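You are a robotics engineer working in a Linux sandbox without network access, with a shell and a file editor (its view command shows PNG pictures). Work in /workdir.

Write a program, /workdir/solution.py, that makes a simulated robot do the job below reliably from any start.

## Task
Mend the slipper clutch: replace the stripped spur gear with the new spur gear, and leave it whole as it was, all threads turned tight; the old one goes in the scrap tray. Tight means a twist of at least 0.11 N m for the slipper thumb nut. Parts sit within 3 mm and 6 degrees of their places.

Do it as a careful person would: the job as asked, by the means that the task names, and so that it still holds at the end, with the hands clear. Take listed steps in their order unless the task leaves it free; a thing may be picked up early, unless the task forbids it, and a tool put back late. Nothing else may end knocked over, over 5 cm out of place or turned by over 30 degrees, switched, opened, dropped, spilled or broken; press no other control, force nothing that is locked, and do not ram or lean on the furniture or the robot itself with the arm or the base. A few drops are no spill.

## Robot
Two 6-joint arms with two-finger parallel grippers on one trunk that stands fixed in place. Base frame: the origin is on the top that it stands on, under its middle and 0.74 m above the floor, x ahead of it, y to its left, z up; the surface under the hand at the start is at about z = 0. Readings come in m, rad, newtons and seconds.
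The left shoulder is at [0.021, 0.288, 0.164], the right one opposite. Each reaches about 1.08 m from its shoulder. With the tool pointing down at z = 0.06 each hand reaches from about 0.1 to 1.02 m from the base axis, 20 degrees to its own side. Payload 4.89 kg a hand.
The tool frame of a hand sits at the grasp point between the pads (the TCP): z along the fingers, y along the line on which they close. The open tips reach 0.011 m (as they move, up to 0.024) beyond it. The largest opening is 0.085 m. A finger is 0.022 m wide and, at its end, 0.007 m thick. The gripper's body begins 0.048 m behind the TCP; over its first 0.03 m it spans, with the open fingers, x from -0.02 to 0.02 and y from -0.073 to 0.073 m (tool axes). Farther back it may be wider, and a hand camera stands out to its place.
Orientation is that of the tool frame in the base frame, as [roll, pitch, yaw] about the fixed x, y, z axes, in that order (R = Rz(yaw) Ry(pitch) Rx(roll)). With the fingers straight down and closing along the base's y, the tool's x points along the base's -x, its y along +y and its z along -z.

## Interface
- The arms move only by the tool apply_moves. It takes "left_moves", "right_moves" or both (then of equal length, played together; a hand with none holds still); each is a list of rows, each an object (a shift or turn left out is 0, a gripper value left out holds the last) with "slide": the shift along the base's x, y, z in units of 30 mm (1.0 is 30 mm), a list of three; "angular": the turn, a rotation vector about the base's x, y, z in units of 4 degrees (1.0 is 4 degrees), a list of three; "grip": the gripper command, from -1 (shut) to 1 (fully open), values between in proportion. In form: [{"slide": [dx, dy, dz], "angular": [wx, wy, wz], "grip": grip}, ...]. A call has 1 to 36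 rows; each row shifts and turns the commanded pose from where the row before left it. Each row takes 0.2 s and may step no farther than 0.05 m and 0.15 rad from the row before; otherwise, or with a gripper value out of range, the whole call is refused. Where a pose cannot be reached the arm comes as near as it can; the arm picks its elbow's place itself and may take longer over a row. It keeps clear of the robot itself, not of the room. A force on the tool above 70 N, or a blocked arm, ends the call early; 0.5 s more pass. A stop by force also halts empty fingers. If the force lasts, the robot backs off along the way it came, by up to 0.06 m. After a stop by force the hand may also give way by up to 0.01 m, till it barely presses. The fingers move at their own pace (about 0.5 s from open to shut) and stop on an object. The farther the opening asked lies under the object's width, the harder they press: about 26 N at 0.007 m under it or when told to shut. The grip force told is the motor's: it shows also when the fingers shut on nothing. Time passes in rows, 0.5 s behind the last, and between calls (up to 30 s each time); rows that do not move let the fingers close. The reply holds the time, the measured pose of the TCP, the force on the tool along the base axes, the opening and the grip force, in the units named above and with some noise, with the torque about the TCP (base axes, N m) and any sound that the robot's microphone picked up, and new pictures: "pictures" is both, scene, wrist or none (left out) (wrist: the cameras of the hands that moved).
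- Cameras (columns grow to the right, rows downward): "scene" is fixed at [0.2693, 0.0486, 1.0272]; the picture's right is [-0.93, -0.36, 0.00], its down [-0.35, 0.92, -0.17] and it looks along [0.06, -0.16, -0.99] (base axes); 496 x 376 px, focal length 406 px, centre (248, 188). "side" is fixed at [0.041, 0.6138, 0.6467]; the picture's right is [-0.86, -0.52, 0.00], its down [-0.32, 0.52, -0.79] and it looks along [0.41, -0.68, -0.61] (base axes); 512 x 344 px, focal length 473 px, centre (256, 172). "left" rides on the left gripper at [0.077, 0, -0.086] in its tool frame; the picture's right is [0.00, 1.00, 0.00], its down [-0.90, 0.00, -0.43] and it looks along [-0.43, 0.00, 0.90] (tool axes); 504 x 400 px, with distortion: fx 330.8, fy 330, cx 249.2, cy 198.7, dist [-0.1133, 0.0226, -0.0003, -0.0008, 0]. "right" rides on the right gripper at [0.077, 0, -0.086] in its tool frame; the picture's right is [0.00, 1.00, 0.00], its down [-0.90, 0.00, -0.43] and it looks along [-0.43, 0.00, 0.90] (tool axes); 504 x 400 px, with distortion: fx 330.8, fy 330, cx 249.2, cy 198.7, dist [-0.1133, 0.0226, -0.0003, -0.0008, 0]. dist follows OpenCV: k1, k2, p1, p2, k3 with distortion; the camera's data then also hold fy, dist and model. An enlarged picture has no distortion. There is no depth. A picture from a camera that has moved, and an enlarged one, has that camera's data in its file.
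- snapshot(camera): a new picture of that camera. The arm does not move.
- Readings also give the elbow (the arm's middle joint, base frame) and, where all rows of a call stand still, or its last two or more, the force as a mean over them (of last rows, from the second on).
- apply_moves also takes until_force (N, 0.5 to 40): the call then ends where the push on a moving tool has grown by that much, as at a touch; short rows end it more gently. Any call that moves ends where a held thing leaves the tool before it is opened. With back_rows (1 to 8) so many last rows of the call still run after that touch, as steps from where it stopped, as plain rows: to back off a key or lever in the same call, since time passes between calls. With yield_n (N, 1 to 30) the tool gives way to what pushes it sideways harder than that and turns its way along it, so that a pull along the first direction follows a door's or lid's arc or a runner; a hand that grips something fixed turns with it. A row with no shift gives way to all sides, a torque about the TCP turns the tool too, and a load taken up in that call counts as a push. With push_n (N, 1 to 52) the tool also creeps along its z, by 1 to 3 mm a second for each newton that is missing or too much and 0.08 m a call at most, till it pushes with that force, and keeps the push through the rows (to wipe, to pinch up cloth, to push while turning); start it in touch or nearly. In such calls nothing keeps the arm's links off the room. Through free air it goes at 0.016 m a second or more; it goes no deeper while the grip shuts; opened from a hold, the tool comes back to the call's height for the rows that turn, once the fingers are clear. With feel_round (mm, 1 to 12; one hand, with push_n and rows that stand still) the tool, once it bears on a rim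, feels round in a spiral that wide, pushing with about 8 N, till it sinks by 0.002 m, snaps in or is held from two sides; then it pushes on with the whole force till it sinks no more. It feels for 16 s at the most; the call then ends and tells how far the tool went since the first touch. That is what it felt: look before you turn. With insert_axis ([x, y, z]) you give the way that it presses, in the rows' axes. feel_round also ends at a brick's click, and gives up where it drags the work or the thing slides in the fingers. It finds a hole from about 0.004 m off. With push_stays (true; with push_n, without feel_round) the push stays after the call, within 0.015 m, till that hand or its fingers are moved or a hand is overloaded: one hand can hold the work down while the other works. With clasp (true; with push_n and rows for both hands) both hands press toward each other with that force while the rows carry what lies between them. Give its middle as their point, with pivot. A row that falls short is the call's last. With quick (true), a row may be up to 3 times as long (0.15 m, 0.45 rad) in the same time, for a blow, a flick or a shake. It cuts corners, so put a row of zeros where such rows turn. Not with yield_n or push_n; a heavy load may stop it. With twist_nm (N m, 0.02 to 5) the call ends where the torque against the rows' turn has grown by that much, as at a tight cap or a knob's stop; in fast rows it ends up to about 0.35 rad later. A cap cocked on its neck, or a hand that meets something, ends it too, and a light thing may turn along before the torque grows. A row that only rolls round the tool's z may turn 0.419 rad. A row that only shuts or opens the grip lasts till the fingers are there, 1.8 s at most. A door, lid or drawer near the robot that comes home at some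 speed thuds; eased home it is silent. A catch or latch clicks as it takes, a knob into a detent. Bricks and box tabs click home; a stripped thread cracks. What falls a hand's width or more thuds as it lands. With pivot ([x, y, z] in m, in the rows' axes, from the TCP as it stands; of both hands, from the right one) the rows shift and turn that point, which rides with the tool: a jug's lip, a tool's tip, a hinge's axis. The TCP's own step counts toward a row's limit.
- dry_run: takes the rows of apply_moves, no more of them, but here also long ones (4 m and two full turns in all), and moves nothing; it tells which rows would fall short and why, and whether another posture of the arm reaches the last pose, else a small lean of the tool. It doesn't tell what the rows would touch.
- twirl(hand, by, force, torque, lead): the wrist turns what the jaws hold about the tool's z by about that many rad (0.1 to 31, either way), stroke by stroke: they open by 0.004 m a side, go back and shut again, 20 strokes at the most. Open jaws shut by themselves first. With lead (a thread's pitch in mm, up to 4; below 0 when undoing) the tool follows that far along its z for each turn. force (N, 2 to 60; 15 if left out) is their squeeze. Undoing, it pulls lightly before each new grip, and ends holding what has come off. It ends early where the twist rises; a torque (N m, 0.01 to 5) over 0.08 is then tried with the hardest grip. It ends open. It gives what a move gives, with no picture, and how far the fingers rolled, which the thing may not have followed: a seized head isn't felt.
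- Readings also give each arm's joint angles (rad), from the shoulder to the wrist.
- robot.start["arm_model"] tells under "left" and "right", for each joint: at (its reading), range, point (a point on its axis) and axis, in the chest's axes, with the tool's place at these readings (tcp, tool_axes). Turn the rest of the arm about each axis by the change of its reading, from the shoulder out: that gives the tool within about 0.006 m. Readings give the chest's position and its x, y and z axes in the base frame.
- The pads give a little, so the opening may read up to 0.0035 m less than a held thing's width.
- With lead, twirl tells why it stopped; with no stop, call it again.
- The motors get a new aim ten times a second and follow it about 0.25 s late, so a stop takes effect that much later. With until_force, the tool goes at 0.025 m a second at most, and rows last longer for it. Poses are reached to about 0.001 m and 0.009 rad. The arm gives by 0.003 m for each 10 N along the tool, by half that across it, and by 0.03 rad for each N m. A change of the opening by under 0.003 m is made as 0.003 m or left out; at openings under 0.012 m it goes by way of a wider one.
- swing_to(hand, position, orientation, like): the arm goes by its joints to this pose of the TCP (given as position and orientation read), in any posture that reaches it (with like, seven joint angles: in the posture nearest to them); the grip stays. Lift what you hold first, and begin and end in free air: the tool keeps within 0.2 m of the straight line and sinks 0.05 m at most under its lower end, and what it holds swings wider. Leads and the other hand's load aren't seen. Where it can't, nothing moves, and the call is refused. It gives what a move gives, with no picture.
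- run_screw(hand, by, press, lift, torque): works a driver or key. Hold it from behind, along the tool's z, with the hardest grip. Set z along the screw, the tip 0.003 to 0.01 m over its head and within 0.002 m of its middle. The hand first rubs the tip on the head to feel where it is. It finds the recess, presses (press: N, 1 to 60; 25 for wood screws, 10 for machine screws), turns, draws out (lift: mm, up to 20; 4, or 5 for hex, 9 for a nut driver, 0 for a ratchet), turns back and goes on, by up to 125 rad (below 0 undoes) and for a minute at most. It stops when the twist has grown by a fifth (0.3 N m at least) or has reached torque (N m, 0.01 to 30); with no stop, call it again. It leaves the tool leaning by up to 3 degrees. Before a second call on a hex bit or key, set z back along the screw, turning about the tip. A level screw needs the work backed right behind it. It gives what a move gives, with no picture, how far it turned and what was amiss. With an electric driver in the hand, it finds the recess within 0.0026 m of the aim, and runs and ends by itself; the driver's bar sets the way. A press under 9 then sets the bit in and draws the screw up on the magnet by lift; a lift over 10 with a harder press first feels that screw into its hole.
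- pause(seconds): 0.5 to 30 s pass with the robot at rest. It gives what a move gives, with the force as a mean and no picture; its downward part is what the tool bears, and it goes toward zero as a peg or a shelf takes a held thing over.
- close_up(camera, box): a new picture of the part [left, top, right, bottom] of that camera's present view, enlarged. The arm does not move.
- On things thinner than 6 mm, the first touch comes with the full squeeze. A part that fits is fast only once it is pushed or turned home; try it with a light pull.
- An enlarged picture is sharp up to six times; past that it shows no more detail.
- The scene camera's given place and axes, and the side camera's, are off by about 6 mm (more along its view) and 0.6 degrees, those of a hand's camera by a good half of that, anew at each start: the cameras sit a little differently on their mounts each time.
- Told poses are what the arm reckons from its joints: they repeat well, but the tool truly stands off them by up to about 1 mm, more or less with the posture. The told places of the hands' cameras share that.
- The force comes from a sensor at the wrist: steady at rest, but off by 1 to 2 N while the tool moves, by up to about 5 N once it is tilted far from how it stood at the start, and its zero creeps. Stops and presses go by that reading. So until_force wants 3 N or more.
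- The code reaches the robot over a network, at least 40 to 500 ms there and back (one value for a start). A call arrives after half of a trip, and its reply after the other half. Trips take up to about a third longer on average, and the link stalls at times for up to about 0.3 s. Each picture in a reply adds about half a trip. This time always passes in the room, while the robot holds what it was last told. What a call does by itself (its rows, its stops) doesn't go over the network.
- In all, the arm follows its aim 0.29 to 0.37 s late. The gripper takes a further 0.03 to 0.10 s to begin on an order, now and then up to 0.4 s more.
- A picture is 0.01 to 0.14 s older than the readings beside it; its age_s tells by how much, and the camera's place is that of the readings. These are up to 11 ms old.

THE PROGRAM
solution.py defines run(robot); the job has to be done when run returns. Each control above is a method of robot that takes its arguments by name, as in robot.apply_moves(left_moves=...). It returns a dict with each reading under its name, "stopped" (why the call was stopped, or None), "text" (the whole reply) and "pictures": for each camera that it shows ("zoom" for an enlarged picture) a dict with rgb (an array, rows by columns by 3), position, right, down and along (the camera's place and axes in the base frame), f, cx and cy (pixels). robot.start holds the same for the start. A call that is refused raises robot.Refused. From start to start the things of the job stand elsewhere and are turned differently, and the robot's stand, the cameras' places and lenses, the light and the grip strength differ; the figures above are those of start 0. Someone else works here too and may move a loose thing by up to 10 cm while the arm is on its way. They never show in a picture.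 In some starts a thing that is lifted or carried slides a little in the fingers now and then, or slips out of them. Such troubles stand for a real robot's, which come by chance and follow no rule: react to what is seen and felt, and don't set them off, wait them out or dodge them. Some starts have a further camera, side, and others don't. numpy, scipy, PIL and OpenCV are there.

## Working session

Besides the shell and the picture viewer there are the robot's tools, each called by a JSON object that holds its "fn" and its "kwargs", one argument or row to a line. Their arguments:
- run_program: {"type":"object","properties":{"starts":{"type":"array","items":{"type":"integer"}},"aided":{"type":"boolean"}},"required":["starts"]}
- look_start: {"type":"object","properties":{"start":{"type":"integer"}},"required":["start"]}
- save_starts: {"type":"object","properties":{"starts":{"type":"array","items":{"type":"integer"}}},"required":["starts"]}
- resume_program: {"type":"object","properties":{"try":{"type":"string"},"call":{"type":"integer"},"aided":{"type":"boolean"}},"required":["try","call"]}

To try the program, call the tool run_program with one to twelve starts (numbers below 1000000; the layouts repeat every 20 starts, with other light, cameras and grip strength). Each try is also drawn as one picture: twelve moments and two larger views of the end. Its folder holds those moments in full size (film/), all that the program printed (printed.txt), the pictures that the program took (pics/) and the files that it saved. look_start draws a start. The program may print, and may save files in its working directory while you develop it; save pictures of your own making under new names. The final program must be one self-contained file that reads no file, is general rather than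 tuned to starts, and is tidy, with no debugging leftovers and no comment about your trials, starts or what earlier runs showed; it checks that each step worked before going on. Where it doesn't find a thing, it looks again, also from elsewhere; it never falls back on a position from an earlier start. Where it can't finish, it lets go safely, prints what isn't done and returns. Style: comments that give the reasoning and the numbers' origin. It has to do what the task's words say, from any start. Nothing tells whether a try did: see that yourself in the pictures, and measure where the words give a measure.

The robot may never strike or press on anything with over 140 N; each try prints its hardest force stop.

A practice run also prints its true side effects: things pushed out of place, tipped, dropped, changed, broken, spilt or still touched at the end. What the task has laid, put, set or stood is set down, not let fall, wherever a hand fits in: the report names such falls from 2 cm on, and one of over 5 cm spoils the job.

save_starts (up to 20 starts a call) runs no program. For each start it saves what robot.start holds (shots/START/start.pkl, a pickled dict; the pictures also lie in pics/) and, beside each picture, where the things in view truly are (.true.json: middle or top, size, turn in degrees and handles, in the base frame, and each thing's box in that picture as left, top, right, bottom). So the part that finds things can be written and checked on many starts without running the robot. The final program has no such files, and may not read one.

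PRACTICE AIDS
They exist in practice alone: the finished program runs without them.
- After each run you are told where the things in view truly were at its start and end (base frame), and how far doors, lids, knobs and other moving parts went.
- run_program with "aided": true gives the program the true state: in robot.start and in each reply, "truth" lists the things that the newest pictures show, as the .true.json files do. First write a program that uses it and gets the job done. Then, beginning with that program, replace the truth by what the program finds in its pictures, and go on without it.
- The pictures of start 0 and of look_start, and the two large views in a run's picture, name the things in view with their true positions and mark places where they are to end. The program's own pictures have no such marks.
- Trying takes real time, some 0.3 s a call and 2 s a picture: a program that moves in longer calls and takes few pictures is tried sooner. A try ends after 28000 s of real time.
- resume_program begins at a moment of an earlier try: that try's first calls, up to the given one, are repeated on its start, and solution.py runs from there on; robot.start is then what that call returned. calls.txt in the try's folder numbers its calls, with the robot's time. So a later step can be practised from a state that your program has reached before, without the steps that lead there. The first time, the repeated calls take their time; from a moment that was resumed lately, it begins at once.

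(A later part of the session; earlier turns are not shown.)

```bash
                return
            if not self.go(self.aim.shifted(miss if np.linalg.norm(miss) > 1.5 * MM else 0.7 * miss)):
                return

    def grip(self, opening):
        self.play([{"grip": float(np.clip(2 * opening / 0.085 - 1, -1, 1))}])

    def feel_round(self):
        self.play([{}] * 3, push_n=5, feel_round=2.5, insert_axis=[0, 0, -1])
        self.aim = self.pose

    def twirl(self, **options):
        self.reply = self.robot.twirl(hand=self.side, **options)
        self.aim = self.pose

    def twist(self):
        """The torque about the vertical, averaged over four readings to halve its 0.02 N m of noise."""
        readings = []
        for _ in range(4):
            self.reply = self.robot.pause(seconds=0.5)
            readings.append(self.read("ft_torque")[2])
        return np.mean(readings)


class Camera:
    """The camera on an arm's hand."""

    def __init__(self, arm):
        self.arm, self.mount = arm, np.zeros(6)
        self.lens = arm.robot.start["pictures"][arm.side]
        self.place = arm.pose.local(self.lens["position"])
        self.ways = {way: arm.pose.R.inv().apply(self.lens[way]) for way in ("right", "down", "along")}

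    def whole(self):
        return View(self.arm.robot.snapshot(camera=self.arm.side)["pictures"][self.arm.side], self.mount)

    def zoom(self, point, radius):
        """An enlarged view of a ball round point, or None if that is outside the picture."""
        tool = self.arm.pose
        ways = {way: tool.R.apply(vector) for way, vector in self.ways.items()}
        view = View({**self.lens, **ways, "position": tool.world(self.place)}, self.mount)
        size, pixel = np.array(self.lens["rgb"].shape[1::-1]), view.project(point)
        if (pixel < 0).any() or (pixel > size).any():
            return None
        half = size * np.clip(radius * view.scale(point) / size[1], 1 / 12, 1 / 2)  # sharp up to six times
        middle = pixel.clip(half, size - half)
        box = [int(edge) for edge in (*(middle - half), *(middle + half))]
        return View(self.arm.robot.close_up(camera=self.arm.side, box=box)["pictures"]["zoom"], self.mount)

    def see(self, part, pose, reach, rise=0.0, tilt=0.0, least=GOOD_MATCH):
        """The part's pose if it is near pose, else None.

        One view tells height and tilt less well than they are known beforehand, so they
        are changed, by up to rise and tilt, only if that matches clearly better.
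        """
        view = self.zoom(pose.p, part.width / 2 + reach + rise / 2 + 4 * MM)
        if view is None:
            return None
        found = fit_part(part, [view], pose, reach)
        if rise or tilt:
            free = fit_part(part, [view], found if found.score > least else pose, reach, rise, tilt)
            found = free if free.score > found.score + 0.05 else found
        return found if found.score > least and colour_fits(part, view, found) else None


@dataclass(frozen=True, eq=False)
class Block:
    """Something in the hand's way: a rectangle grown by a radius, reaching from the table up to top."""
    pose: Pose
    half: tuple
    radius: float
    top: float

    def distance(self, points):
        local = np.abs((points - self.pose.p) @ about_z(self.pose.yaw).as_matrix())[..., :2]
        return np.linalg.norm(np.maximum(local - self.half, 0), axis=-1) - self.radius


# -------------------------------------------------------------------------- the job

class Job:
    TRIES = 7

    def __init__(self, robot):
        self.robot = robot
        self.arm = Arm(robot, "left")
        self.camera = Camera(self.arm)
        self.where = {}         # the last seen pose of each thing that lies somewhere
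        self.shaft = None       # the shaft's foot on the table, turned as the gearbox is
        self.bumps = []         # blocks for the new gear's peg and whatever else was met
        self.held = None        # the part in the fingers ...
        self.hold = None        # ... and its pose in the tool frame
        self.mesh = None        # the spin at which the stripped gear meshed with the pinion

    def run(self):
        steps = [("finding the gearbox", self.survey),
                 ("finding the new gear and the tray", self.take_stock)]
        steps += [(f"taking off the {part.name}", lambda part=part: self.take_off(part))
                  for part in (NUT, SPRING, PLATE)]
        steps += [("putting the stripped gear in the tray", self.scrap)]
        steps += [(f"fitting the {part.name}", lambda part=part: self.fit_on(part, under))
                  for part, under in ()]
        steps += [("fitting the new gear", lambda: self.fit_on(NEW_GEAR, HUB)),
                  ("fitting the plate", lambda: self.fit_on(PLATE, NEW_GEAR)),
                  ("fitting the spring", lambda: self.fit_on(SPRING, PLATE)),
                  ("fitting and tightening the thumb nut", self.fit_nut),
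                  ("checking the tray", self.check_tray)]
        while steps and self.persist(*steps[0]):
            steps.pop(0)
        if self.held:
            self.persist(f"setting down the {self.held.name}", self.park)
        self.persist("moving clear", self.move_clear)
        print("Not done: " + "; ".join(name for name, _ in steps) if steps else "The clutch is mended.")

    def persist(self, name, step):
        for attempt in range(self.TRIES):
            try:
                if attempt:
                    self.back_off()
                step()
                return True
            except (Setback, self.robot.Refused) as setback:
                print(f"{name}: {setback}")
        return False

    # ---- what is in the way

    def blocks(self, without=None):
        """All that stands on the board or the table."""
        blocks = list(self.bumps) + [Block(self.shaft, (0, 0), 2.5 * MM, SHAFT_TIP)]
        blocks += [Block(self.shaft.carrying(Pose(np.array([x, y, 0]))), (half_x, half_y), 0, top)
                   for x, y, half_x, half_y, top in GEARBOX]
        for thing, pose in self.where.items():
            if thing is TRAY:
                x, y = TRAY.rims[0]
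                walls = [((side * x, 0, 0), (0, y)) for side in (1, -1)]
                walls += [((0, side * y, 0), (x, 0)) for side in (1, -1)]
                blocks += [Block(pose.carrying(Pose(np.array(middle) * 0.96)), half, 1.5 * MM, pose.p[2])
                           for middle, half in walls]
                blocks.append(Block(pose, (x, y), 0, pose.p[2] - TRAY_DEPTH))
            elif isinstance(thing, Part) and thing is not without:
                blocks.append(Block(Pose(pose.p), (0, 0), thing.width / 2,
                                    pose.p[2] + thing.half_height(pose.axis)))
        return blocks

    def ground(self, points, blocks):
        """The height of what is under each point, or within 1.5 mm of that."""
        board = self.where[BOARD]
        height = ((board.local(points)[:, 0] - LEAFLET_FOOT) * LEAFLET_SLOPE).clip(0, LEAFLET_TOP)
        for block in blocks + [Block(board, BOARD.rims[0], 0, BOARD.top)]:
            height = np.maximum(height, (block.distance(points) < 1.5 * MM) * block.top)
        return height

    def overlap(self, tool, hand, blocks):
        """How far the hand would have to rise to stay 1 mm above everything."""
        points = tool.world(hand)
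        return max((self.ground(points, blocks) + MM - points[:, 2]).max(), 0.0)

    def reachable(self, tool):
        return self.arm.can_reach(Pose(at_height(tool.p, max(CARRY, tool.p[2])), tool.R), tool)

    @property
    def work_yaw(self):
        """The fingers close across the gearbox, clear of the pinion, with the wrist near mid range."""
        return wrap(self.shaft.yaw + np.pi / 2, -50 * DEG, np.pi)

    # ---- going about

    def check_load(self):
        # The opening reads up to 3.5 mm under a held thing's width.
        if self.held and ("left the tool" in self.arm.stopped or self.arm.read("opening") < self.held.width - 5 * MM):
            lost, self.held = self.held, None
            raise Setback(f"the {lost.name} slipped out of the fingers")

    def try_move(self, goal, **options):
        arrived = self.arm.go(goal, **options)
        self.check_load()
        return arrived

    def move(self, goal, **options):
        if not self.try_move(goal, **options):
            raise Setback("the hand was stopped on its way")

    def travel(self, goal):
        """Up, across and down. The way down ends at a touch, in case something has been moved."""
        level = max(CARRY, goal.p[2])
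        if self.arm.aim.p[2] < level - 3 * MM:
            self.move(Pose(at_height(self.arm.aim.p, level), self.arm.aim.R))
        elif self.arm.aim.p[2] > level + 0.05:
            self.move(Pose(at_height(goal.p, self.arm.aim.p[2]), goal.R))
        self.move(Pose(at_height(goal.p, level), goal.R))
        if goal.p[2] < level:
            self.move(goal, until_force=GUARD)

    def back_off(self):
        """Straight up, with the load if it comes freely and without it if it is caught."""
        self.arm.aim = self.arm.pose
        above = Pose(at_height(self.arm.aim.p, max(CARRY, self.arm.aim.p[2])), self.arm.aim.R)
        if self.held and not self.try_move(above, until_force=GUARD):
            self.let_go()
        self.move(above)

    def move_clear(self):
        if self.held:
            self.arm.go(Pose(at_height(self.arm.aim.p, 0.02), self.arm.aim.R), step=2 * MM, until_force=TOUCH)
            self.let_go()
        self.move(Pose(at_height(self.arm.aim.p, ABOVE_ALL), self.arm.aim.R))

    # ---- finding things

    def survey(self):
        """Clears the right arm away, finds the gearbox and calibrates the hand camera on its nut."""
        other = Arm(self.robot, "right")
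        other.go(Pose(at_height(other.aim.p, 0.52), other.aim.R), step=0.045)
        other.go(Pose(np.array([0.47, -0.28, 0.52]), other.aim.R), step=0.045)
        self.move(Pose(at_height(self.arm.aim.p, ABOVE_ALL), self.arm.aim.R), step=0.045)
        for view in self.wide_views():
            base = Plan(view, np.array([0.35, 0, BASE.top]), 0.55, 4 * MM).gearbox()
            if base is None:
                continue
            self.where[BOARD] = base  # near enough to aim the hand camera by
            view = self.overview()
            if self.map_out(view):
                self.calibrate()
                self.map_out(View(view.picture, self.camera.mount))
                return
        raise Setback("the gearbox is not in any picture")

    def wide_views(self):
        """The fixed cameras' views, then the hand camera's from places over the table."""
        for name in ("scene", "side"):
            if name in self.robot.start["pictures"]:
                yield View(self.robot.snapshot(camera=name)["pictures"][name])
        for x, y in product((0.3, 0.45), (0.0, 0.2, -0.1)):
            self.travel(Pose(np.array([x, y, ABOVE_ALL]), pointing_down(0, 0.2)))
            yield self.camera.whole()

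    def overview(self, x=0.0, y=0.0):
        """From here the whole board is in the picture above the fingers, and those clear the leaflet."""
        board = self.where[BOARD]
        place = at_height(board.world([x + 0.04, y, 0]), 0.31)
        self.travel(Pose(place, pointing_down(board.yaw, 0.2)))
        return self.camera.whole()

    def plan_of(self, view, z):
        return Plan(view, at_height(view.origin, z), 0.36, 1.5 * MM, last_row=245)

    def map_out(self, view):
        """Whether board and gearbox are in this overview; notes where they are, and the tray too."""
        plan = self.plan_of(view, BOARD.top)
        rough = {BOARD: plan.rectangle(plan.mask(BOARD), 0.01), BASE: self.plan_of(view, BASE.top).gearbox()}
        found = {slab: fit(slab, [view], pose, 0.015, spin=6 * DEG) for slab, pose in rough.items() if pose}
        if len(found) < 2 or min(pose.score for pose in found.values()) < PART_MATCH:
            return False
        self.where[BOARD] = found[BOARD]
        base = Pose(at_height(found[BASE].p, 0), found[BASE].R)
        if self.shaft is None or apart(self.shaft.p, base.p) > 8 * MM:
            self.shaft = base
        # The pinion is the brass disc 32 mm to one side of the shaft; the foot is 4 mm longer there.
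        pinion = ring(4 * MM, 0.09, 12, (0, -0.028))[:, :3]
        sides = [Pose(base.p, base.R * about_z(turn)) for turn in (0, np.pi)]
        brass = [tints(view.sample(view.picture["rgb"], side.world(pinion)))[..., 1].mean() for side in sides]
        side = sides[int(np.argmax(brass))]
        self.shaft = Pose(side.world([0, 0.004, 0]) if self.shaft is base else self.shaft.p, side.R)
        return True

    def calibrate(self):
        """Looks at the nut from several sides and distances, since the camera is up to 1 cm off its told place."""
        top, sightings = at_height(self.shaft.p, NUT.seat + NUT.height / 2), []
        self.arm.grip(0.06)
        for x, y, z, yaw in ((0, 0, 0.21, 15), (0, 0, 0.165, 15), (0, 0, 0.165, -60), (0, 0, 0.165, -165),
                             (0.03, 0.02, 0.21, -90), (-0.02, -0.02, 0.18, -90), (0, 0, 0.165, -90)):
            self.try_move(Pose(at_height(top, z) + [x, y, 0], pointing_down(yaw * DEG)))
            middle = top - NUT.height / 2 * UP
            view = self.camera.zoom(middle, 0.028)
            nut = view and fit_part(NUT, [view], Pose(middle), 0.014, 0.015)
            if nut and nut.score > GOOD_MATCH:
                sightings.append((view.picture, view.project(nut.p + NUT.height / 2 * UP)))
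        if len(sightings) < 5:
            raise Setback("the thumb nut is not on the gearbox")
        mount, top, miss = solve_mount(sightings, top)
        if miss > MM:
            raise Setback("the views of the thumb nut do not agree")
        self.camera.mount = mount
        self.shaft = Pose(at_height(top, 0), self.shaft.R)
        for part in (OLD_GEAR, PLATE, SPRING, NUT):
            self.where[part] = self.seated(part)

    def seated(self, part):
        return Pose(at_height(self.shaft.p, part.seat))

    def on_shaft(self, pose):
        return apart(pose.p, self.shaft.p) < 6 * MM and pose.p[2] > HUB.seat

    def take_stock(self):
        self.find_tray()
        spare = self.search(NEW_GEAR)
        if spare.p[2] > BOARD.top + NEW_GEAR.height:
            self.bumps.append(Block(Pose(spare.p), (0, 0), 9 * MM, spare.p[2] + 3 * MM))

    def overviews(self):
        """The overview of the board, then views from beside it."""
        for x, y in ((0, 0), (0, 0.12), (0, -0.12), (-0.06, 0), (0.06, 0)):
            try:
                view = self.overview(x, y)
            except Setback:
                continue
            if x == y == 0:
                self.map_out(view)
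            yield view

    def find_tray(self):
        for view in self.overviews():
            plan = self.plan_of(view, TRAY.top - 5 * MM)
            rough = plan.rectangle(plan.mask(TRAY) & self.before_leaflet(plan), 6 * MM)
            close = rough and self.camera.zoom(rough.p, 0.07)
            tray = close and fit(TRAY, [close], rough, 8 * MM, 0.01, spin=8 * DEG)
            if tray and tray.score > GOOD_MATCH:
                self.where[TRAY] = tray
                return tray
        raise Setback("the tray is not in any picture")

    def before_leaflet(self, plan):
        """Leaves out the parts that are only printed on the leaflet."""
        ahead = self.where[BOARD].local(plan.points.reshape(-1, 3))[:, 0]
        return ahead.reshape(plan.seen.shape) < LEAFLET_FOOT + 0.015

    def search(self, part):
        """Finds a part wherever and however it lies."""
        self.where.pop(part, None)
        for view in self.overviews():
            plan = self.plan_of(view, BOARD.top + part.height)
            sightings = []
            for place in plan.blobs(part, self.before_leaflet(plan), 6):
                guess = self.identify(part, view.origin, place)
                if guess:
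                    sightings.append(guess)
                    if guess.score > GOOD_MATCH + 0.1:
                        break
            for guess in sorted(sightings, key=lambda sighting: -sighting.score)[:2]:
                found = self.measure(part, guess)
                if found:
                    self.where[part] = found
                    return found
        raise Setback(f"the {part.name} is not in any picture")

    def identify(self, part, eye, place):
        """A first pose for the part, if it is what the hand camera sees toward place."""
        sight = np.linspace(eye, place + 0.05 * (place - eye), 200)
        under = self.ground(sight, self.blocks()) + part.height / 2
        place = sight[np.argmax(sight[:, 2] <= under)] if (sight[:, 2] <= under).any() else place
        view = self.camera.zoom(place, part.width / 2 + 0.015)
        best = None
        for R in attitudes(part) if view else ():
            guess = fit_part(part, [view], Pose(place, R), 7 * MM, 0.03, 25 * DEG)
            if guess.score > (best.score if best else PART_MATCH) and colour_fits(part, view, guess):
                best = guess
                if best.score > GOOD_MATCH + 0.2:
                    break
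        return best

    def measure(self, part, guess):
        """The part's whole pose, from close views from up to three sides."""
        views, yaws, blocks, hand = [], [], self.blocks(), hand_points(0.085)
        if not self.held:
            self.arm.grip(0.085)
        for yaw in np.array([0, -120, -180, 90, -60, 45, -90, -150]) * DEG:
            tool = Pose(at_height(guess.p, max(CARRY, guess.p[2] + 0.07)), pointing_down(yaw))
            sight = np.linspace(guess.p, tool.world(self.camera.place), 40)[2:]
            if (len(views) == 3 or any(abs(wrap(yaw - other)) < 55 * DEG for other in yaws)
                    or (sight[:, 2] < self.ground(sight, blocks)).sum() > 2
                    or self.overlap(tool, hand, blocks) or not self.reachable(tool)):
                continue
            self.travel(tool)
            views.append(self.camera.zoom(guess.p, part.width / 2 + 0.018))
            yaws.append(yaw)
        views = [view for view in views if view]
        if len(views) < 2:
            return None
        best = None
        for R in [guess.R] + attitudes(part):
            found = fit_part(part, views[:1], Pose(guess.p, R), 8 * MM, 0.015, 25 * DEG)
            found = fit_part(part, views, found, MM, 0.02, 8 * DEG)
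            best = found if best is None or found.score > best.score else best
            if best.score > GOOD_MATCH + 0.2:
                break
        best = fit_part(part, views, best, MM, 2 * MM, 8 * DEG)
        if best.score < GOOD_MATCH - 0.07 or not any(colour_fits(part, view, best) for view in views):
            return None
        if part is not NUT and best.axis[2] < 0:
            best = replace(best, R=best.R * FLIP)  # all but the nut are alike on both faces
        if best.axis[2] > np.cos((12 if part is SPRING else 3) * DEG):
            best = replace(best, R=about_z(best.yaw))  # upright, as near as can be told
        return best

    def sight(self, part, pose, reach, **options):
        """The part's pose now; if it is no longer there, its place is forgotten."""
        seen = self.camera.see(part, pose, reach, **options)
        if seen is None:
            self.where.pop(part, None)
            raise Setback(f"the {part.name} is not where it should be")
        self.where[part] = seen
        return seen

    # ---- picking up

    def plan_grasp(self, part, pose):
        """The clear and reachable grasp across the part's width that is most nearly along its axis."""
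        options = []
        for turn, lean, gap in product(np.arange(-180, 180, 22.5) * DEG, np.arange(*LEANS, 5 * DEG).tolist()
                                       + [LEANS[1]], (0.014, 0.007)):
            R = pointing_down(self.work_yaw + turn, lean)
            closing = R.apply([0, 1, 0])
            askew = closing @ pose.axis
            if abs(askew) > 0.2:
                continue
            R = turn_between(closing, (closing - askew * pose.axis) / np.sqrt(1 - askew ** 2)) * R
            facing = -R.apply(UP) @ pose.axis
            slant = np.arccos(np.clip(facing if part is NUT else abs(facing), -1, 1))
            cost = slant + 0.03 * abs(turn) + abs(askew) / 2 + (0.06 if gap < 0.01 else 0)
            options.append((cost, R, part.width + gap))
        blocks, tried = self.blocks(without=part), 0
        for _, R, opening in sorted(options, key=lambda option: option[0]):
            tool = Pose(pose.p - R.apply(UP) * (finger_reach(part.width) - part.bite), R)
            hand = np.vstack([hand_points(opening), hand_points(part.width)])
            rise = self.overlap(tool, hand, blocks)
            tool = tool.shifted(rise * UP)
            # The pads must still come down to the part's middle.
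            if tool.world(hand)[:, 2].min() > pose.p[2] - MM or rise > 8 * MM:
                continue
            if self.overlap(tool.shifted(-0.035 * tool.axis), hand, blocks):
                continue
            if self.reachable(tool):
                return tool, opening
            tried += 1
            if tried > 150:
                break
        self.where.pop(part, None)
        raise Setback(f"the fingers cannot get at the {part.name}")

    def reach_round(self, part):
        """Brings the open fingers round the part, looking on the way and again when they are there."""
        pose = self.where.get(part) or self.search(part)
        tool, opening = self.plan_grasp(part, pose)
        hover = tool.shifted(-0.035 * tool.axis)
        self.travel(Pose(at_height(hover.p, max(CARRY, hover.p[2])), hover.R))
        self.arm.grip(opening)
        self.travel(hover)
        shift = self.sight(part, pose, 7 * MM).p - pose.p
        if np.linalg.norm(shift) > 2 * MM:
            self.move(hover.shifted(shift))
        self.move(tool.shifted(shift), step=3 * MM, until_force=GUARD)
        shift = self.sight(part, self.where[part], 3 * MM).p - pose.p
        self.arm.settle(tool.p + shift)

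    def pick_up(self, part):
        """Leaves the part in the fingers at carrying height."""
        if self.held is part:
            return
        self.reach_round(part)
        if self.on_shaft(self.where[part]):
            if part is NUT:
                self.unscrew()
            if part is OLD_GEAR and self.mesh is None:
                self.mesh = self.where[part].yaw
        self.close_on(part)
        # A part that binds on the shaft or the peg must not lift what it sits on.
        self.move(Pose(at_height(self.arm.aim.p, max(CARRY, self.arm.aim.p[2] + 0.02)), self.arm.aim.R),
                  step=3 * MM, until_force=GUARD)

    def close_on(self, part):
        hold = self.arm.pose.relative(self.where.pop(part))
        self.arm.grip(0)
        if abs(self.arm.read("opening") - part.width) > 3.5 * MM:
            self.arm.grip(part.width + 0.01)
            raise Setback(f"the fingers missed the {part.name}")
        if part is not NUT and hold.axis[2] > 0:
            hold = replace(hold, R=hold.R * FLIP)
        self.held, self.hold = part, Pose(hold.p * [1, 0, 1], hold.R)  # the pads centre it between them

    def let_go(self, gap=0.008):
        self.arm.grip(self.held.width + gap)
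        self.held = None

    # ---- setting down

    @property
    def slant(self):
        """The angle, about the closing line, between the held part's axis and the tool's."""
        return np.arctan2(-self.hold.axis[0], -self.hold.axis[2])

    def placing(self, point, floor, yaw, extra_lean=0.0):
        """The tool pose at that yaw that stands the held part on floor, as upright as the hand can lean."""
        R = pointing_down(yaw, np.clip(extra_lean - self.slant, *LEANS))
        middle = at_height(point, floor + self.held.half_height(R.apply(self.hold.axis)))
        return Pose(middle - R.apply(self.hold.p), R)

    def set_down(self, tool, gap):
        """Lowers the part till it is borne, and lets go; returns where it should now lie."""
        self.travel(tool.shifted(7 * MM * UP))
        if self.try_move(tool.shifted(-6 * MM * UP), step=MM, until_force=TOUCH):
            raise Setback(f"nothing is under the {self.held.name}")
        laid = self.arm.pose.carrying(self.hold)
        self.let_go(gap)
        self.move(self.arm.aim.shifted(0.045 * UP))
        return laid

    def parking_places(self):
        """Tool poses that stand the held part on the board with room round it, the best first."""
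        part, board, blocks = self.held, self.where[BOARD], self.blocks()
        half = np.array(BOARD.rims[0]) - part.width / 2 - 0.018
        spots = board.world([(x, y, 0) for x, y in product(np.linspace(-half[0], half[0], 9),
                                                           np.linspace(-half[1], half[1], 25))])
        room = np.min([block.distance(spots) for block in blocks], axis=0) - part.width / 2
        # Close to the trunk and the arms' feet the hand can take only a few poses.
        cramp = sum(np.maximum(radius - np.hypot(*(spots[:, :2] - foot).T), 0) for foot, radius in
                    (((0, 0), 0.2), ((0.06, 0.42), 0.3), ((0.06, -0.42), 0.36)))
        cost = np.hypot(*(spots - self.shaft.p).T[:2]) - 5 * np.minimum(room, 0.04) + 3 * cramp
        hand = np.vstack([hand_points(part.width + 0.014), hand_points(part.width)])
        for index in np.argsort(cost):
            if room[index] < 0.012:
                continue
            for turn in np.array([0, 45, -45, 90, -90, 135, -135, 180]) * DEG:
                tool = self.placing(spots[index], BOARD.top, self.work_yaw + turn)
                rise = self.overlap(tool, hand, blocks)
                if rise < 7 * MM and (rise < 2 * MM or abs(self.slant) > 10 * DEG):
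                    yield spots[index], tool.shifted(max(rise - MM, 0) * UP)

    def park(self):
        """Stands the held part on bare board. A part that lay on its side is set upright by this."""
        part = self.held
        for spot, tool in islice(self.parking_places(), 100):
            if self.reachable(tool):
                break
        else:
            raise Setback(f"there is no room for the {part.name}")
        taken = Block(Pose(spot), (0, 0), part.width / 2, BOARD.top + part.height)
        self.bumps.append(taken)  # stays if the spot turns out not to be free
        self.travel(Pose(at_height(tool.p, CARRY), tool.R))
        view = self.camera.zoom(spot, part.width / 2 + 0.01) if abs(self.slant) < 10 * DEG else None
        if view:
            plan = Plan(view, spot, part.width / 2 + 4 * MM, MM)
            glare = plan.rgb[..., 0] > 240
            if (plan.seen & ~plan.mask(BOARD) & ~glare).mean() > 0.05:
                raise Setback(f"the place for the {part.name} is not bare")
        self.set_down(tool, 0.008)
        self.bumps.remove(taken)
        upright = Pose(spot + part.height / 2 * UP)
        self.where[part] = self.camera.see(part, upright, 6 * MM) or self.search(part)

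    def take_off(self, part):
        self.pick_up(part)
        self.park()

    def scrap(self):
        """Sets the stripped gear down in the tray."""
        if TRAY not in self.where:
            self.find_tray()
        self.pick_up(OLD_GEAR)
        if abs(self.slant) > 25 * DEG:
            self.park()
            self.pick_up(OLD_GEAR)
        # Only along the tray's length is there room for the fingers beside the gear.
        tray = self.where[TRAY]
        for lean, turn, half_turn in product((0, 12, -12, 22, -22), (0, 12, -12), (0, 180)):
            stance = ((half_turn + turn) * DEG, lean * DEG)
            if self.reachable(self.in_tray(tray, *stance)):
                break
        else:
            del self.where[TRAY]
            raise Setback("the tray is out of reach")
        for height, least in ((0.13, GOOD_MATCH - 0.1), (0.04, PART_MATCH - 0.1)):
            self.travel(self.in_tray(tray, *stance).shifted(height * UP))
            view = self.camera.zoom(tray.p, 0.06)
            tray = view and fit(TRAY, [view], tray, 5 * MM, spin=4 * DEG)
            if not tray or tray.score < least:
                del self.where[TRAY]
                raise Setback("the tray is not where it was")
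            self.where[TRAY] = tray
        self.where[OLD_GEAR] = self.set_down(self.in_tray(tray, *stance), 0.004)
        self.travel(Pose(at_height(self.arm.aim.p, CARRY), self.arm.aim.R))
        if not self.scrapped():
            raise Setback("the stripped gear is not lying in the tray")

    def in_tray(self, tray, turn, lean):
        return self.placing(tray.p, tray.p[2] - TRAY_DEPTH, tray.yaw + turn, lean)

    def scrapped(self):
        """Whether the hand camera sees the tray where it was, and the stripped gear flat on its floor."""
        tray = self.where[TRAY]
        view = self.camera.zoom(tray.p, 0.06)
        if view:
            tray = fit(TRAY, [view], tray, 8 * MM, spin=8 * DEG)
            gear = fit_part(OLD_GEAR, [view], tray.shifted((OLD_GEAR.height / 2 - TRAY_DEPTH) * UP), 0.017)
            if tray.score > PART_MATCH and gear.score > GOOD_MATCH:
                self.where.update({TRAY: tray, OLD_GEAR: gear})
                return True
        self.where.pop(OLD_GEAR, None)
        del self.where[TRAY]
        return False

    def check_tray(self):
        if not self.held:
            self.find_tray()
            if self.scrapped():
                return
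        self.scrap()

    # ---- fitting on the shaft

    def fit_to_mount(self):
        """The nut has to be on the tool's axis to be twirled; the others just must not foul the fingers."""
        nominal = finger_reach(self.held.width) - self.held.bite
        off_axis, slant = (1.2 * MM, 3 * DEG) if self.held is NUT else (8 * MM, 21 * DEG)
        return abs(self.hold.p[0]) < off_axis and abs(self.slant) < slant and self.hold.p[2] < nominal + 4 * MM

    def over_shaft(self, z):
        """The tool pose that has the held part upright on the shaft's line, with its middle at z."""
        blocks = self.blocks()
        hand = hand_points(self.held.width + 0.008)
        for turn in np.array([0, 180, 36, -36, 144, -144]) * DEG:
            yaw = self.work_yaw + turn
            if self.held is NEW_GEAR:
                spin = (self.placing(self.shaft.p, 0, yaw).carrying(self.hold)).yaw
                yaw += wrap(self.mesh - spin, 0, HOLE_PITCH)
            home = self.placing(self.shaft.p, self.held.seat - self.held.height / 2, yaw)
            if self.overlap(home, hand, blocks) < 4 * MM and self.reachable(home):
                return home.shifted((z - self.held.seat) * UP)
        self.park()
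        raise Setback("the hand cannot reach the shaft as it holds the part")

    def slide_on(self, part, under, depth):
        """Lowers the part over the shaft till its middle is below depth, and keeps hold of it."""
        self.pick_up(part)
        for _ in range(2):  # from upside down the nut takes two quarter turns
            if not self.fit_to_mount():
                self.park()
                self.pick_up(part)
        start = SHAFT_TIP + part.height / 2 + 5 * MM
        above = self.over_shaft(start)
        self.travel(above.shifted(0.06 * UP))  # from here the camera sees past the held part
        mark = self.camera.see(under, self.seated(under), 7 * MM)
        if mark is None:
            self.map_out(self.overview())
            raise Setback(f"the {under.name} is not where it was")
        self.shaft = Pose(at_height(mark.p, 0), self.shaft.R)
        self.move(self.placing(self.shaft.p, start - part.height / 2, self.arm.split(above.R)[2]))
        seen = self.camera.see(part, self.arm.pose.carrying(self.hold), 4 * MM, 5 * MM, 15 * DEG, least=0.35)
        if seen:
            self.hold = self.arm.pose.relative(seen)
        if not seen or not self.fit_to_mount():
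            self.park()
            raise Setback(f"the {part.name} shifted in the fingers")
        self.move(self.placing(self.shaft.p, start - part.height / 2, self.arm.split(above.R)[2]))
        self.arm.settle(at_height(self.shaft.p, start), self.hold.p)
        # The bore can catch on the shaft's tip, and again where its thread ends.
        for _ in range(4):
            height = self.arm.pose.world(self.hold.p)[2]
            self.try_move(self.arm.aim.shifted((part.seat - 2 * MM - height) * UP), step=MM, until_force=TOUCH)
            if self.arm.pose.world(self.hold.p)[2] < depth:
                return
            self.arm.feel_round()
            self.check_load()
        raise Setback(f"the {part.name} does not go down the shaft")

    def fit_on(self, part, under):
        self.slide_on(part, under, part.seat + 5 * MM)
        self.let_go()
        self.move(Pose(at_height(self.arm.aim.p, CARRY), self.arm.aim.R))
        self.sight(part, self.seated(part), 2.5 * MM)

    # ---- the thread

    def centre_on_nut(self):
        """A twirl leaves the hand open, a little askew and off the nut; this sets it right again."""
        self.arm.grip(NUT.width + 0.014)
        below = self.arm.pose.world([0, 0, finger_reach(NUT.width) - NUT.bite])
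        view = self.camera.zoom(below, 0.024)
        nut = fit_part(NUT, [view], Pose(below), 4 * MM, 5 * MM)
        if nut.score < GOOD_MATCH:
            self.where.pop(NUT, None)
            raise Setback("the thumb nut is not between the fingers")
        self.where[NUT] = nut
        goal = nut.p + (finger_reach(NUT.width) - NUT.bite) * UP
        self.move(Pose(goal, pointing_down(self.arm.split(self.arm.aim.R)[2])))
        self.arm.settle(goal)
        return nut.p[2] - NUT.seat

    def unscrew(self):
        """One twirl gives two and a half turns."""
        for _ in range(5):
            self.arm.twirl(by=-31, lead=-PITCH_MM, torque=0.3)
            if "come off" in self.arm.stopped:
                self.where[NUT] = Pose(self.arm.pose.world([0, 0, finger_reach(NUT.width) - NUT.bite]))
                return
            if self.centre_on_nut() > THREAD + 0.5 * MM:
                return
        raise Setback("the thumb nut does not come off")

    def fit_nut(self):
        self.slide_on(NUT, PLATE, NUT.seat + THREAD + 2 * MM)
        self.held = None
        for _ in range(6):
            self.arm.twirl(by=31, lead=PITCH_MM, torque=TIGHT - 0.03)
            stiff = "twist" in self.arm.stopped
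            standing = self.centre_on_nut()
            if stiff and standing < 2 * MM and self.prove_tight():
                self.move(Pose(at_height(self.arm.aim.p, CARRY), self.arm.aim.R))
                self.sight(NUT, self.seated(NUT), 2.5 * MM)
                return
        raise Setback("the thumb nut does not go home")

    def prove_tight(self):
        """Turns on in small steps till the wrist reads the twist at rest; it grows by 0.005 N m a degree."""
        self.move(Pose(self.arm.aim.p, pointing_down(self.work_yaw)))
        self.centre_on_nut()
        zero, twist = self.arm.twist(), 0.0
        self.arm.grip(0)
        for _ in range(12):
            turn = np.clip((TIGHT - twist) / 0.01, 2, 8) * DEG
            self.arm.go(Pose(self.arm.aim.p, about_z(-turn) * self.arm.aim.R))
            twist = self.arm.twist() - zero
            if twist > TIGHT:
                break
        self.arm.grip(NUT.width + 0.014)
        return twist > TIGHT


def run(robot):
    Job(robot).run()
E
python3 - <<'E'
s=open('/workdir/dev/main.py').read()
a=s.index('    tilts = ((0, 1), (45, 6)'); b=s.index('class Plan:')
s=s[:a]+'''    lies = [(0, 0)] + [(45, turn) for turn in range(0, 360, 60)] + [(90, turn) for turn in range(0, 180, 45)]
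    upright = [Rot.from_euler("yz", lie, degrees=True) for lie in lies]
    return upright + [R * FLIP for R in upright if part is NUT]


'''+s[b:]
s=s.replace('''        steps += [(f"fitting the {part.name}", lambda part=part: self.fit_on(part, under))
                  for part, under in ()]
''','')
open('/workdir/dev/main.py','w').write(s)
E
cat > dev/t1.py <<'E'
import sys,time,glob,pickle; sys.path.insert(0,'dev')
from ds import *
from main import *
np.set_printoptions(precision=1,suppress=True,linewidth=200)
TR=pickle.load(open('dev/S.pkl','rb'))
for s in range(20):
    st=pickle.load(open(f'shots/{s}/start.pkl','rb')); out=[]
    for cam in('scene','side'):
        if cam in st['pictures']:
            b=Plan(View(st['pictures'][cam]),np.array([0.35,0,BASE.top]),0.55,4*MM).gearbox()
            out.append(b and ((b.p[:2]-TR[s])/MM,round(b.yaw/DEG)))
    print(s,out)
C=pickle.load(open('dev/cal.pkl','rb'))
for run in C:
    e=load(run)[0]; S=np.array(e['truth'][NAMES['new']]['centre'])*[1,1,0]-[0,0.135,0]
    for m in (np.zeros(6),C[run]):
        j=Job.__new__(Job); j.where={}; j.shaft=None; v=View(e['full'],m); t=time.process_time()
        ok=j.map_out(v)
        print(run,ok,ok and ((j.where[BOARD].p-S)[:2]/MM,round(j.where[BOARD].yaw/DEG,1),round(j.where[BOARD].score,2),(j.shaft.p-S)[:2]/MM,round(j.shaft.yaw/DEG,1)),'%.1f'%(time.process_time()-t))
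E
python3 dev/t1.py
```

```text
0 [(array([ 4., 28.]), -90), (array([ 2., 28.]), -90)]
1 [(array([-2., 20.]), 0), (array([ 4., -0.]), 0)]
2 [(array([ 4., 14.]), 0), (array([ 8., -4.]), 0)]
3 [(array([-0., -8.]), 0), (array([12., 28.]), -90)]
4 [(array([8., 8.]), 0), (array([6., 6.]), 0)]
5 [(array([ 8., 12.]), 0), (array([-16.,   2.]), 0)]
6 [(array([ 4., -4.]), 0), (array([16., 22.]), -90)]
7 [(array([ 6., 24.]), 0), (array([12.4, 42. ]), -85)]
8 [(array([10., 24.]), 0), (array([ 8., 36.]), -90)]
9 [(array([ 2., 28.]), 0), (array([-4., 26.]), -90)]
10 [(array([-4., 16.]), -90), (array([12., 32.]), -90)]
11 [(array([  6., -10.]), 0), (array([ 8., 32.]), -90)]
12 [(array([-0., -0.]), 0), (array([4., 4.]), 0)]
13 [(array([14., 12.]), 0), (array([12., 26.]), -90)]
14 [(array([-14.,  36.]), -90), (array([ 2., -4.]), 0)]
15 [(array([-6.,  8.]), 0), (array([ 2., -8.]), 0)]
16 [(array([ 6., 22.]), 0), (array([-40.9,  87. ]), 32)]
17 [(array([12., 26.]), 0), (array([ 2., 38.]), -90)]
18 [(array([16., -2.]), 0), (array([  6., -18.]), 0)]
19 [(array([ 8., -2.]), 0), (array([18., 26.]), 0)]
runs/009_start18 True (array([-2.3,  7.6]), np.float64(0.3), np.float64(0.68), array([-1.5,  3.6]), np.float64(0.3)) 0.3
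runs/009_start18 True (array([-0.7,  0.3]), np.float64(0.2), np.float64(0.94), array([-0.5,  0.1]), np.float64(0.2)) 0.3
runs/009_start3 True (array([ 0.9, -0.9]), np.float64(0.0), np.float64(0.94), array([ 1.4, -1.2]), np.float64(0.1)) 0.3
runs/009_start3 True (array([-0. , -0.8]), np.float64(-0.1), np.float64(0.93), array([ 0.3, -0.7]), np.float64(0.0)) 0.3
runs/009_start4 True (array([ 2.4, -5.5]), np.float64(-0.1), np.float64(0.71), array([ 2.1, -1.4]), np.float64(0.0)) 0.3
runs/009_start4 True (array([-1.3, -0.3]), np.float64(-0.1), np.float64(0.92), array([-1.2,  1.2]), np.float64(-0.0)) 0.4
runs/009_start5 True (array([-4.3, -0.3]), np.float64(0.2), np.float64(0.79), array([-3.8,  2.2]), np.float64(0.1)) 0.3
runs/009_start5 True (array([-2. , -1.2]), np.float64(0.0), np.float64(0.93), array([-1.6,  2.3]), np.float64(-0.1)) 0.3
runs/011_start0 True (array([-2.7,  2.5]), np.float64(0.2), np.float64(0.76), array([-2.2,  1.6]), np.float64(0.2)) 0.3
runs/011_start0 True (array([-2.1, -1.4]), np.float64(0.0), np.float64(0.9), array([-1.9, -1.2]), np.float64(0.0)) 0.3
runs/011_start1 True (array([-4.2, -1. ]), np.float64(0.1), np.float64(0.88), array([-3.8,  1.7]), np.float64(0.1)) 0.3
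runs/011_start1 True (array([-0.7, -0.3]), np.float64(-0.0), np.float64(0.93), array([-0.8,  3. ]), np.float64(-0.1)) 0.3
runs/011_start10 True (array([-1.1, -0.1]), np.float64(-0.3), np.float64(0.97), array([-1. , -0.2]), np.float64(-0.1)) 0.3
runs/011_start10 True (array([-1.8, -1.3]), np.float64(0.2), np.float64(0.96), array([-1.7, -1. ]), np.float64(0.4)) 0.3
runs/011_start11 True (array([-0.3,  0.8]), np.float64(-0.2), np.float64(0.81), array([-0.4,  1.7]), np.float64(-0.1)) 0.3
runs/011_start11 True (array([-0.1, -0.9]), np.float64(-0.2), np.float64(0.9), array([-0.3, -0.7]), np.float64(-0.0)) 0.3
runs/011_start12 True (array([-2.7,  3.2]), np.float64(-0.2), np.float64(0.8), array([-2.7,  3.7]), np.float64(-0.1)) 0.3
runs/011_start12 True (array([-0.3, -0.6]), np.float64(-0.3), np.float64(0.9), array([-0.4,  1. ]), np.float64(-0.2)) 0.3
runs/011_start13 True (array([-2. , -2.9]), np.float64(-0.1), np.float64(0.73), array([-2.3,  0.2]), np.float64(-0.1)) 0.3
runs/011_start13 True (array([-0.4, -1.4]), np.float64(-0.2), np.float64(0.94), array([-0.4, -0.3]), np.float64(-0.3)) 0.3
runs/011_start14 True (array([-4.6, -6.3]), np.float64(0.1), np.float64(0.63), array([-2.2, -1.6]), np.float64(0.4)) 0.3
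runs/011_start14 True (array([-2.1, -0.6]), np.float64(-0.1), np.float64(0.93), array([-1.7, -0.7]), np.float64(-0.0)) 0.3
runs/011_start16 True (array([-0.9, -3.4]), np.float64(0.1), np.float64(0.67), array([-1.5,  1.7]), np.float64(-0.3)) 0.3
runs/011_start16 True (array([-1. , -1.7]), np.float64(0.1), np.float64(0.93), array([-0.9,  6.3]), np.float64(0.3)) 0.3
runs/011_start17 True (array([ 4.4, -2.4]), np.float64(0.3), np.float64(0.74), array([4.1, 1.5]), np.float64(0.1)) 0.3
runs/011_start17 True (array([-0.7, -1.2]), np.float64(-0.1), np.float64(0.9), array([-0.7, -0.9]), np.float64(0.1)) 0.3
runs/011_start2 True (array([-0.9,  4.6]), np.float64(0.1), np.float64(0.93), array([-0.5,  4.6]), np.float64(0.2)) 0.3
runs/011_start2 True (array([-1. , -1.5]), np.float64(0.2), np.float64(0.91), array([-0.9, -1.2]), np.float64(0.3)) 0.3
runs/011_start7 True (array([2. , 4.3]), np.float64(-0.2), np.float64(0.95), array([1.8, 7.3]), np.float64(0.0)) 0.3
runs/011_start7 True (array([-0.3, -0.9]), np.float64(-0.1), np.float64(0.93), array([-0.3,  2.3]), np.float64(0.0)) 0.3
runs/011_start9 True (array([0.2, 2.2]), np.float64(-0.2), np.float64(0.77), array([0.3, 2. ]), np.float64(-0.2)) 0.3
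runs/011_start9 True (array([-0.7, -0.2]), np.float64(0.0), np.float64(0.91), array([-0.5, -0.2]), np.float64(0.1)) 0.3
```

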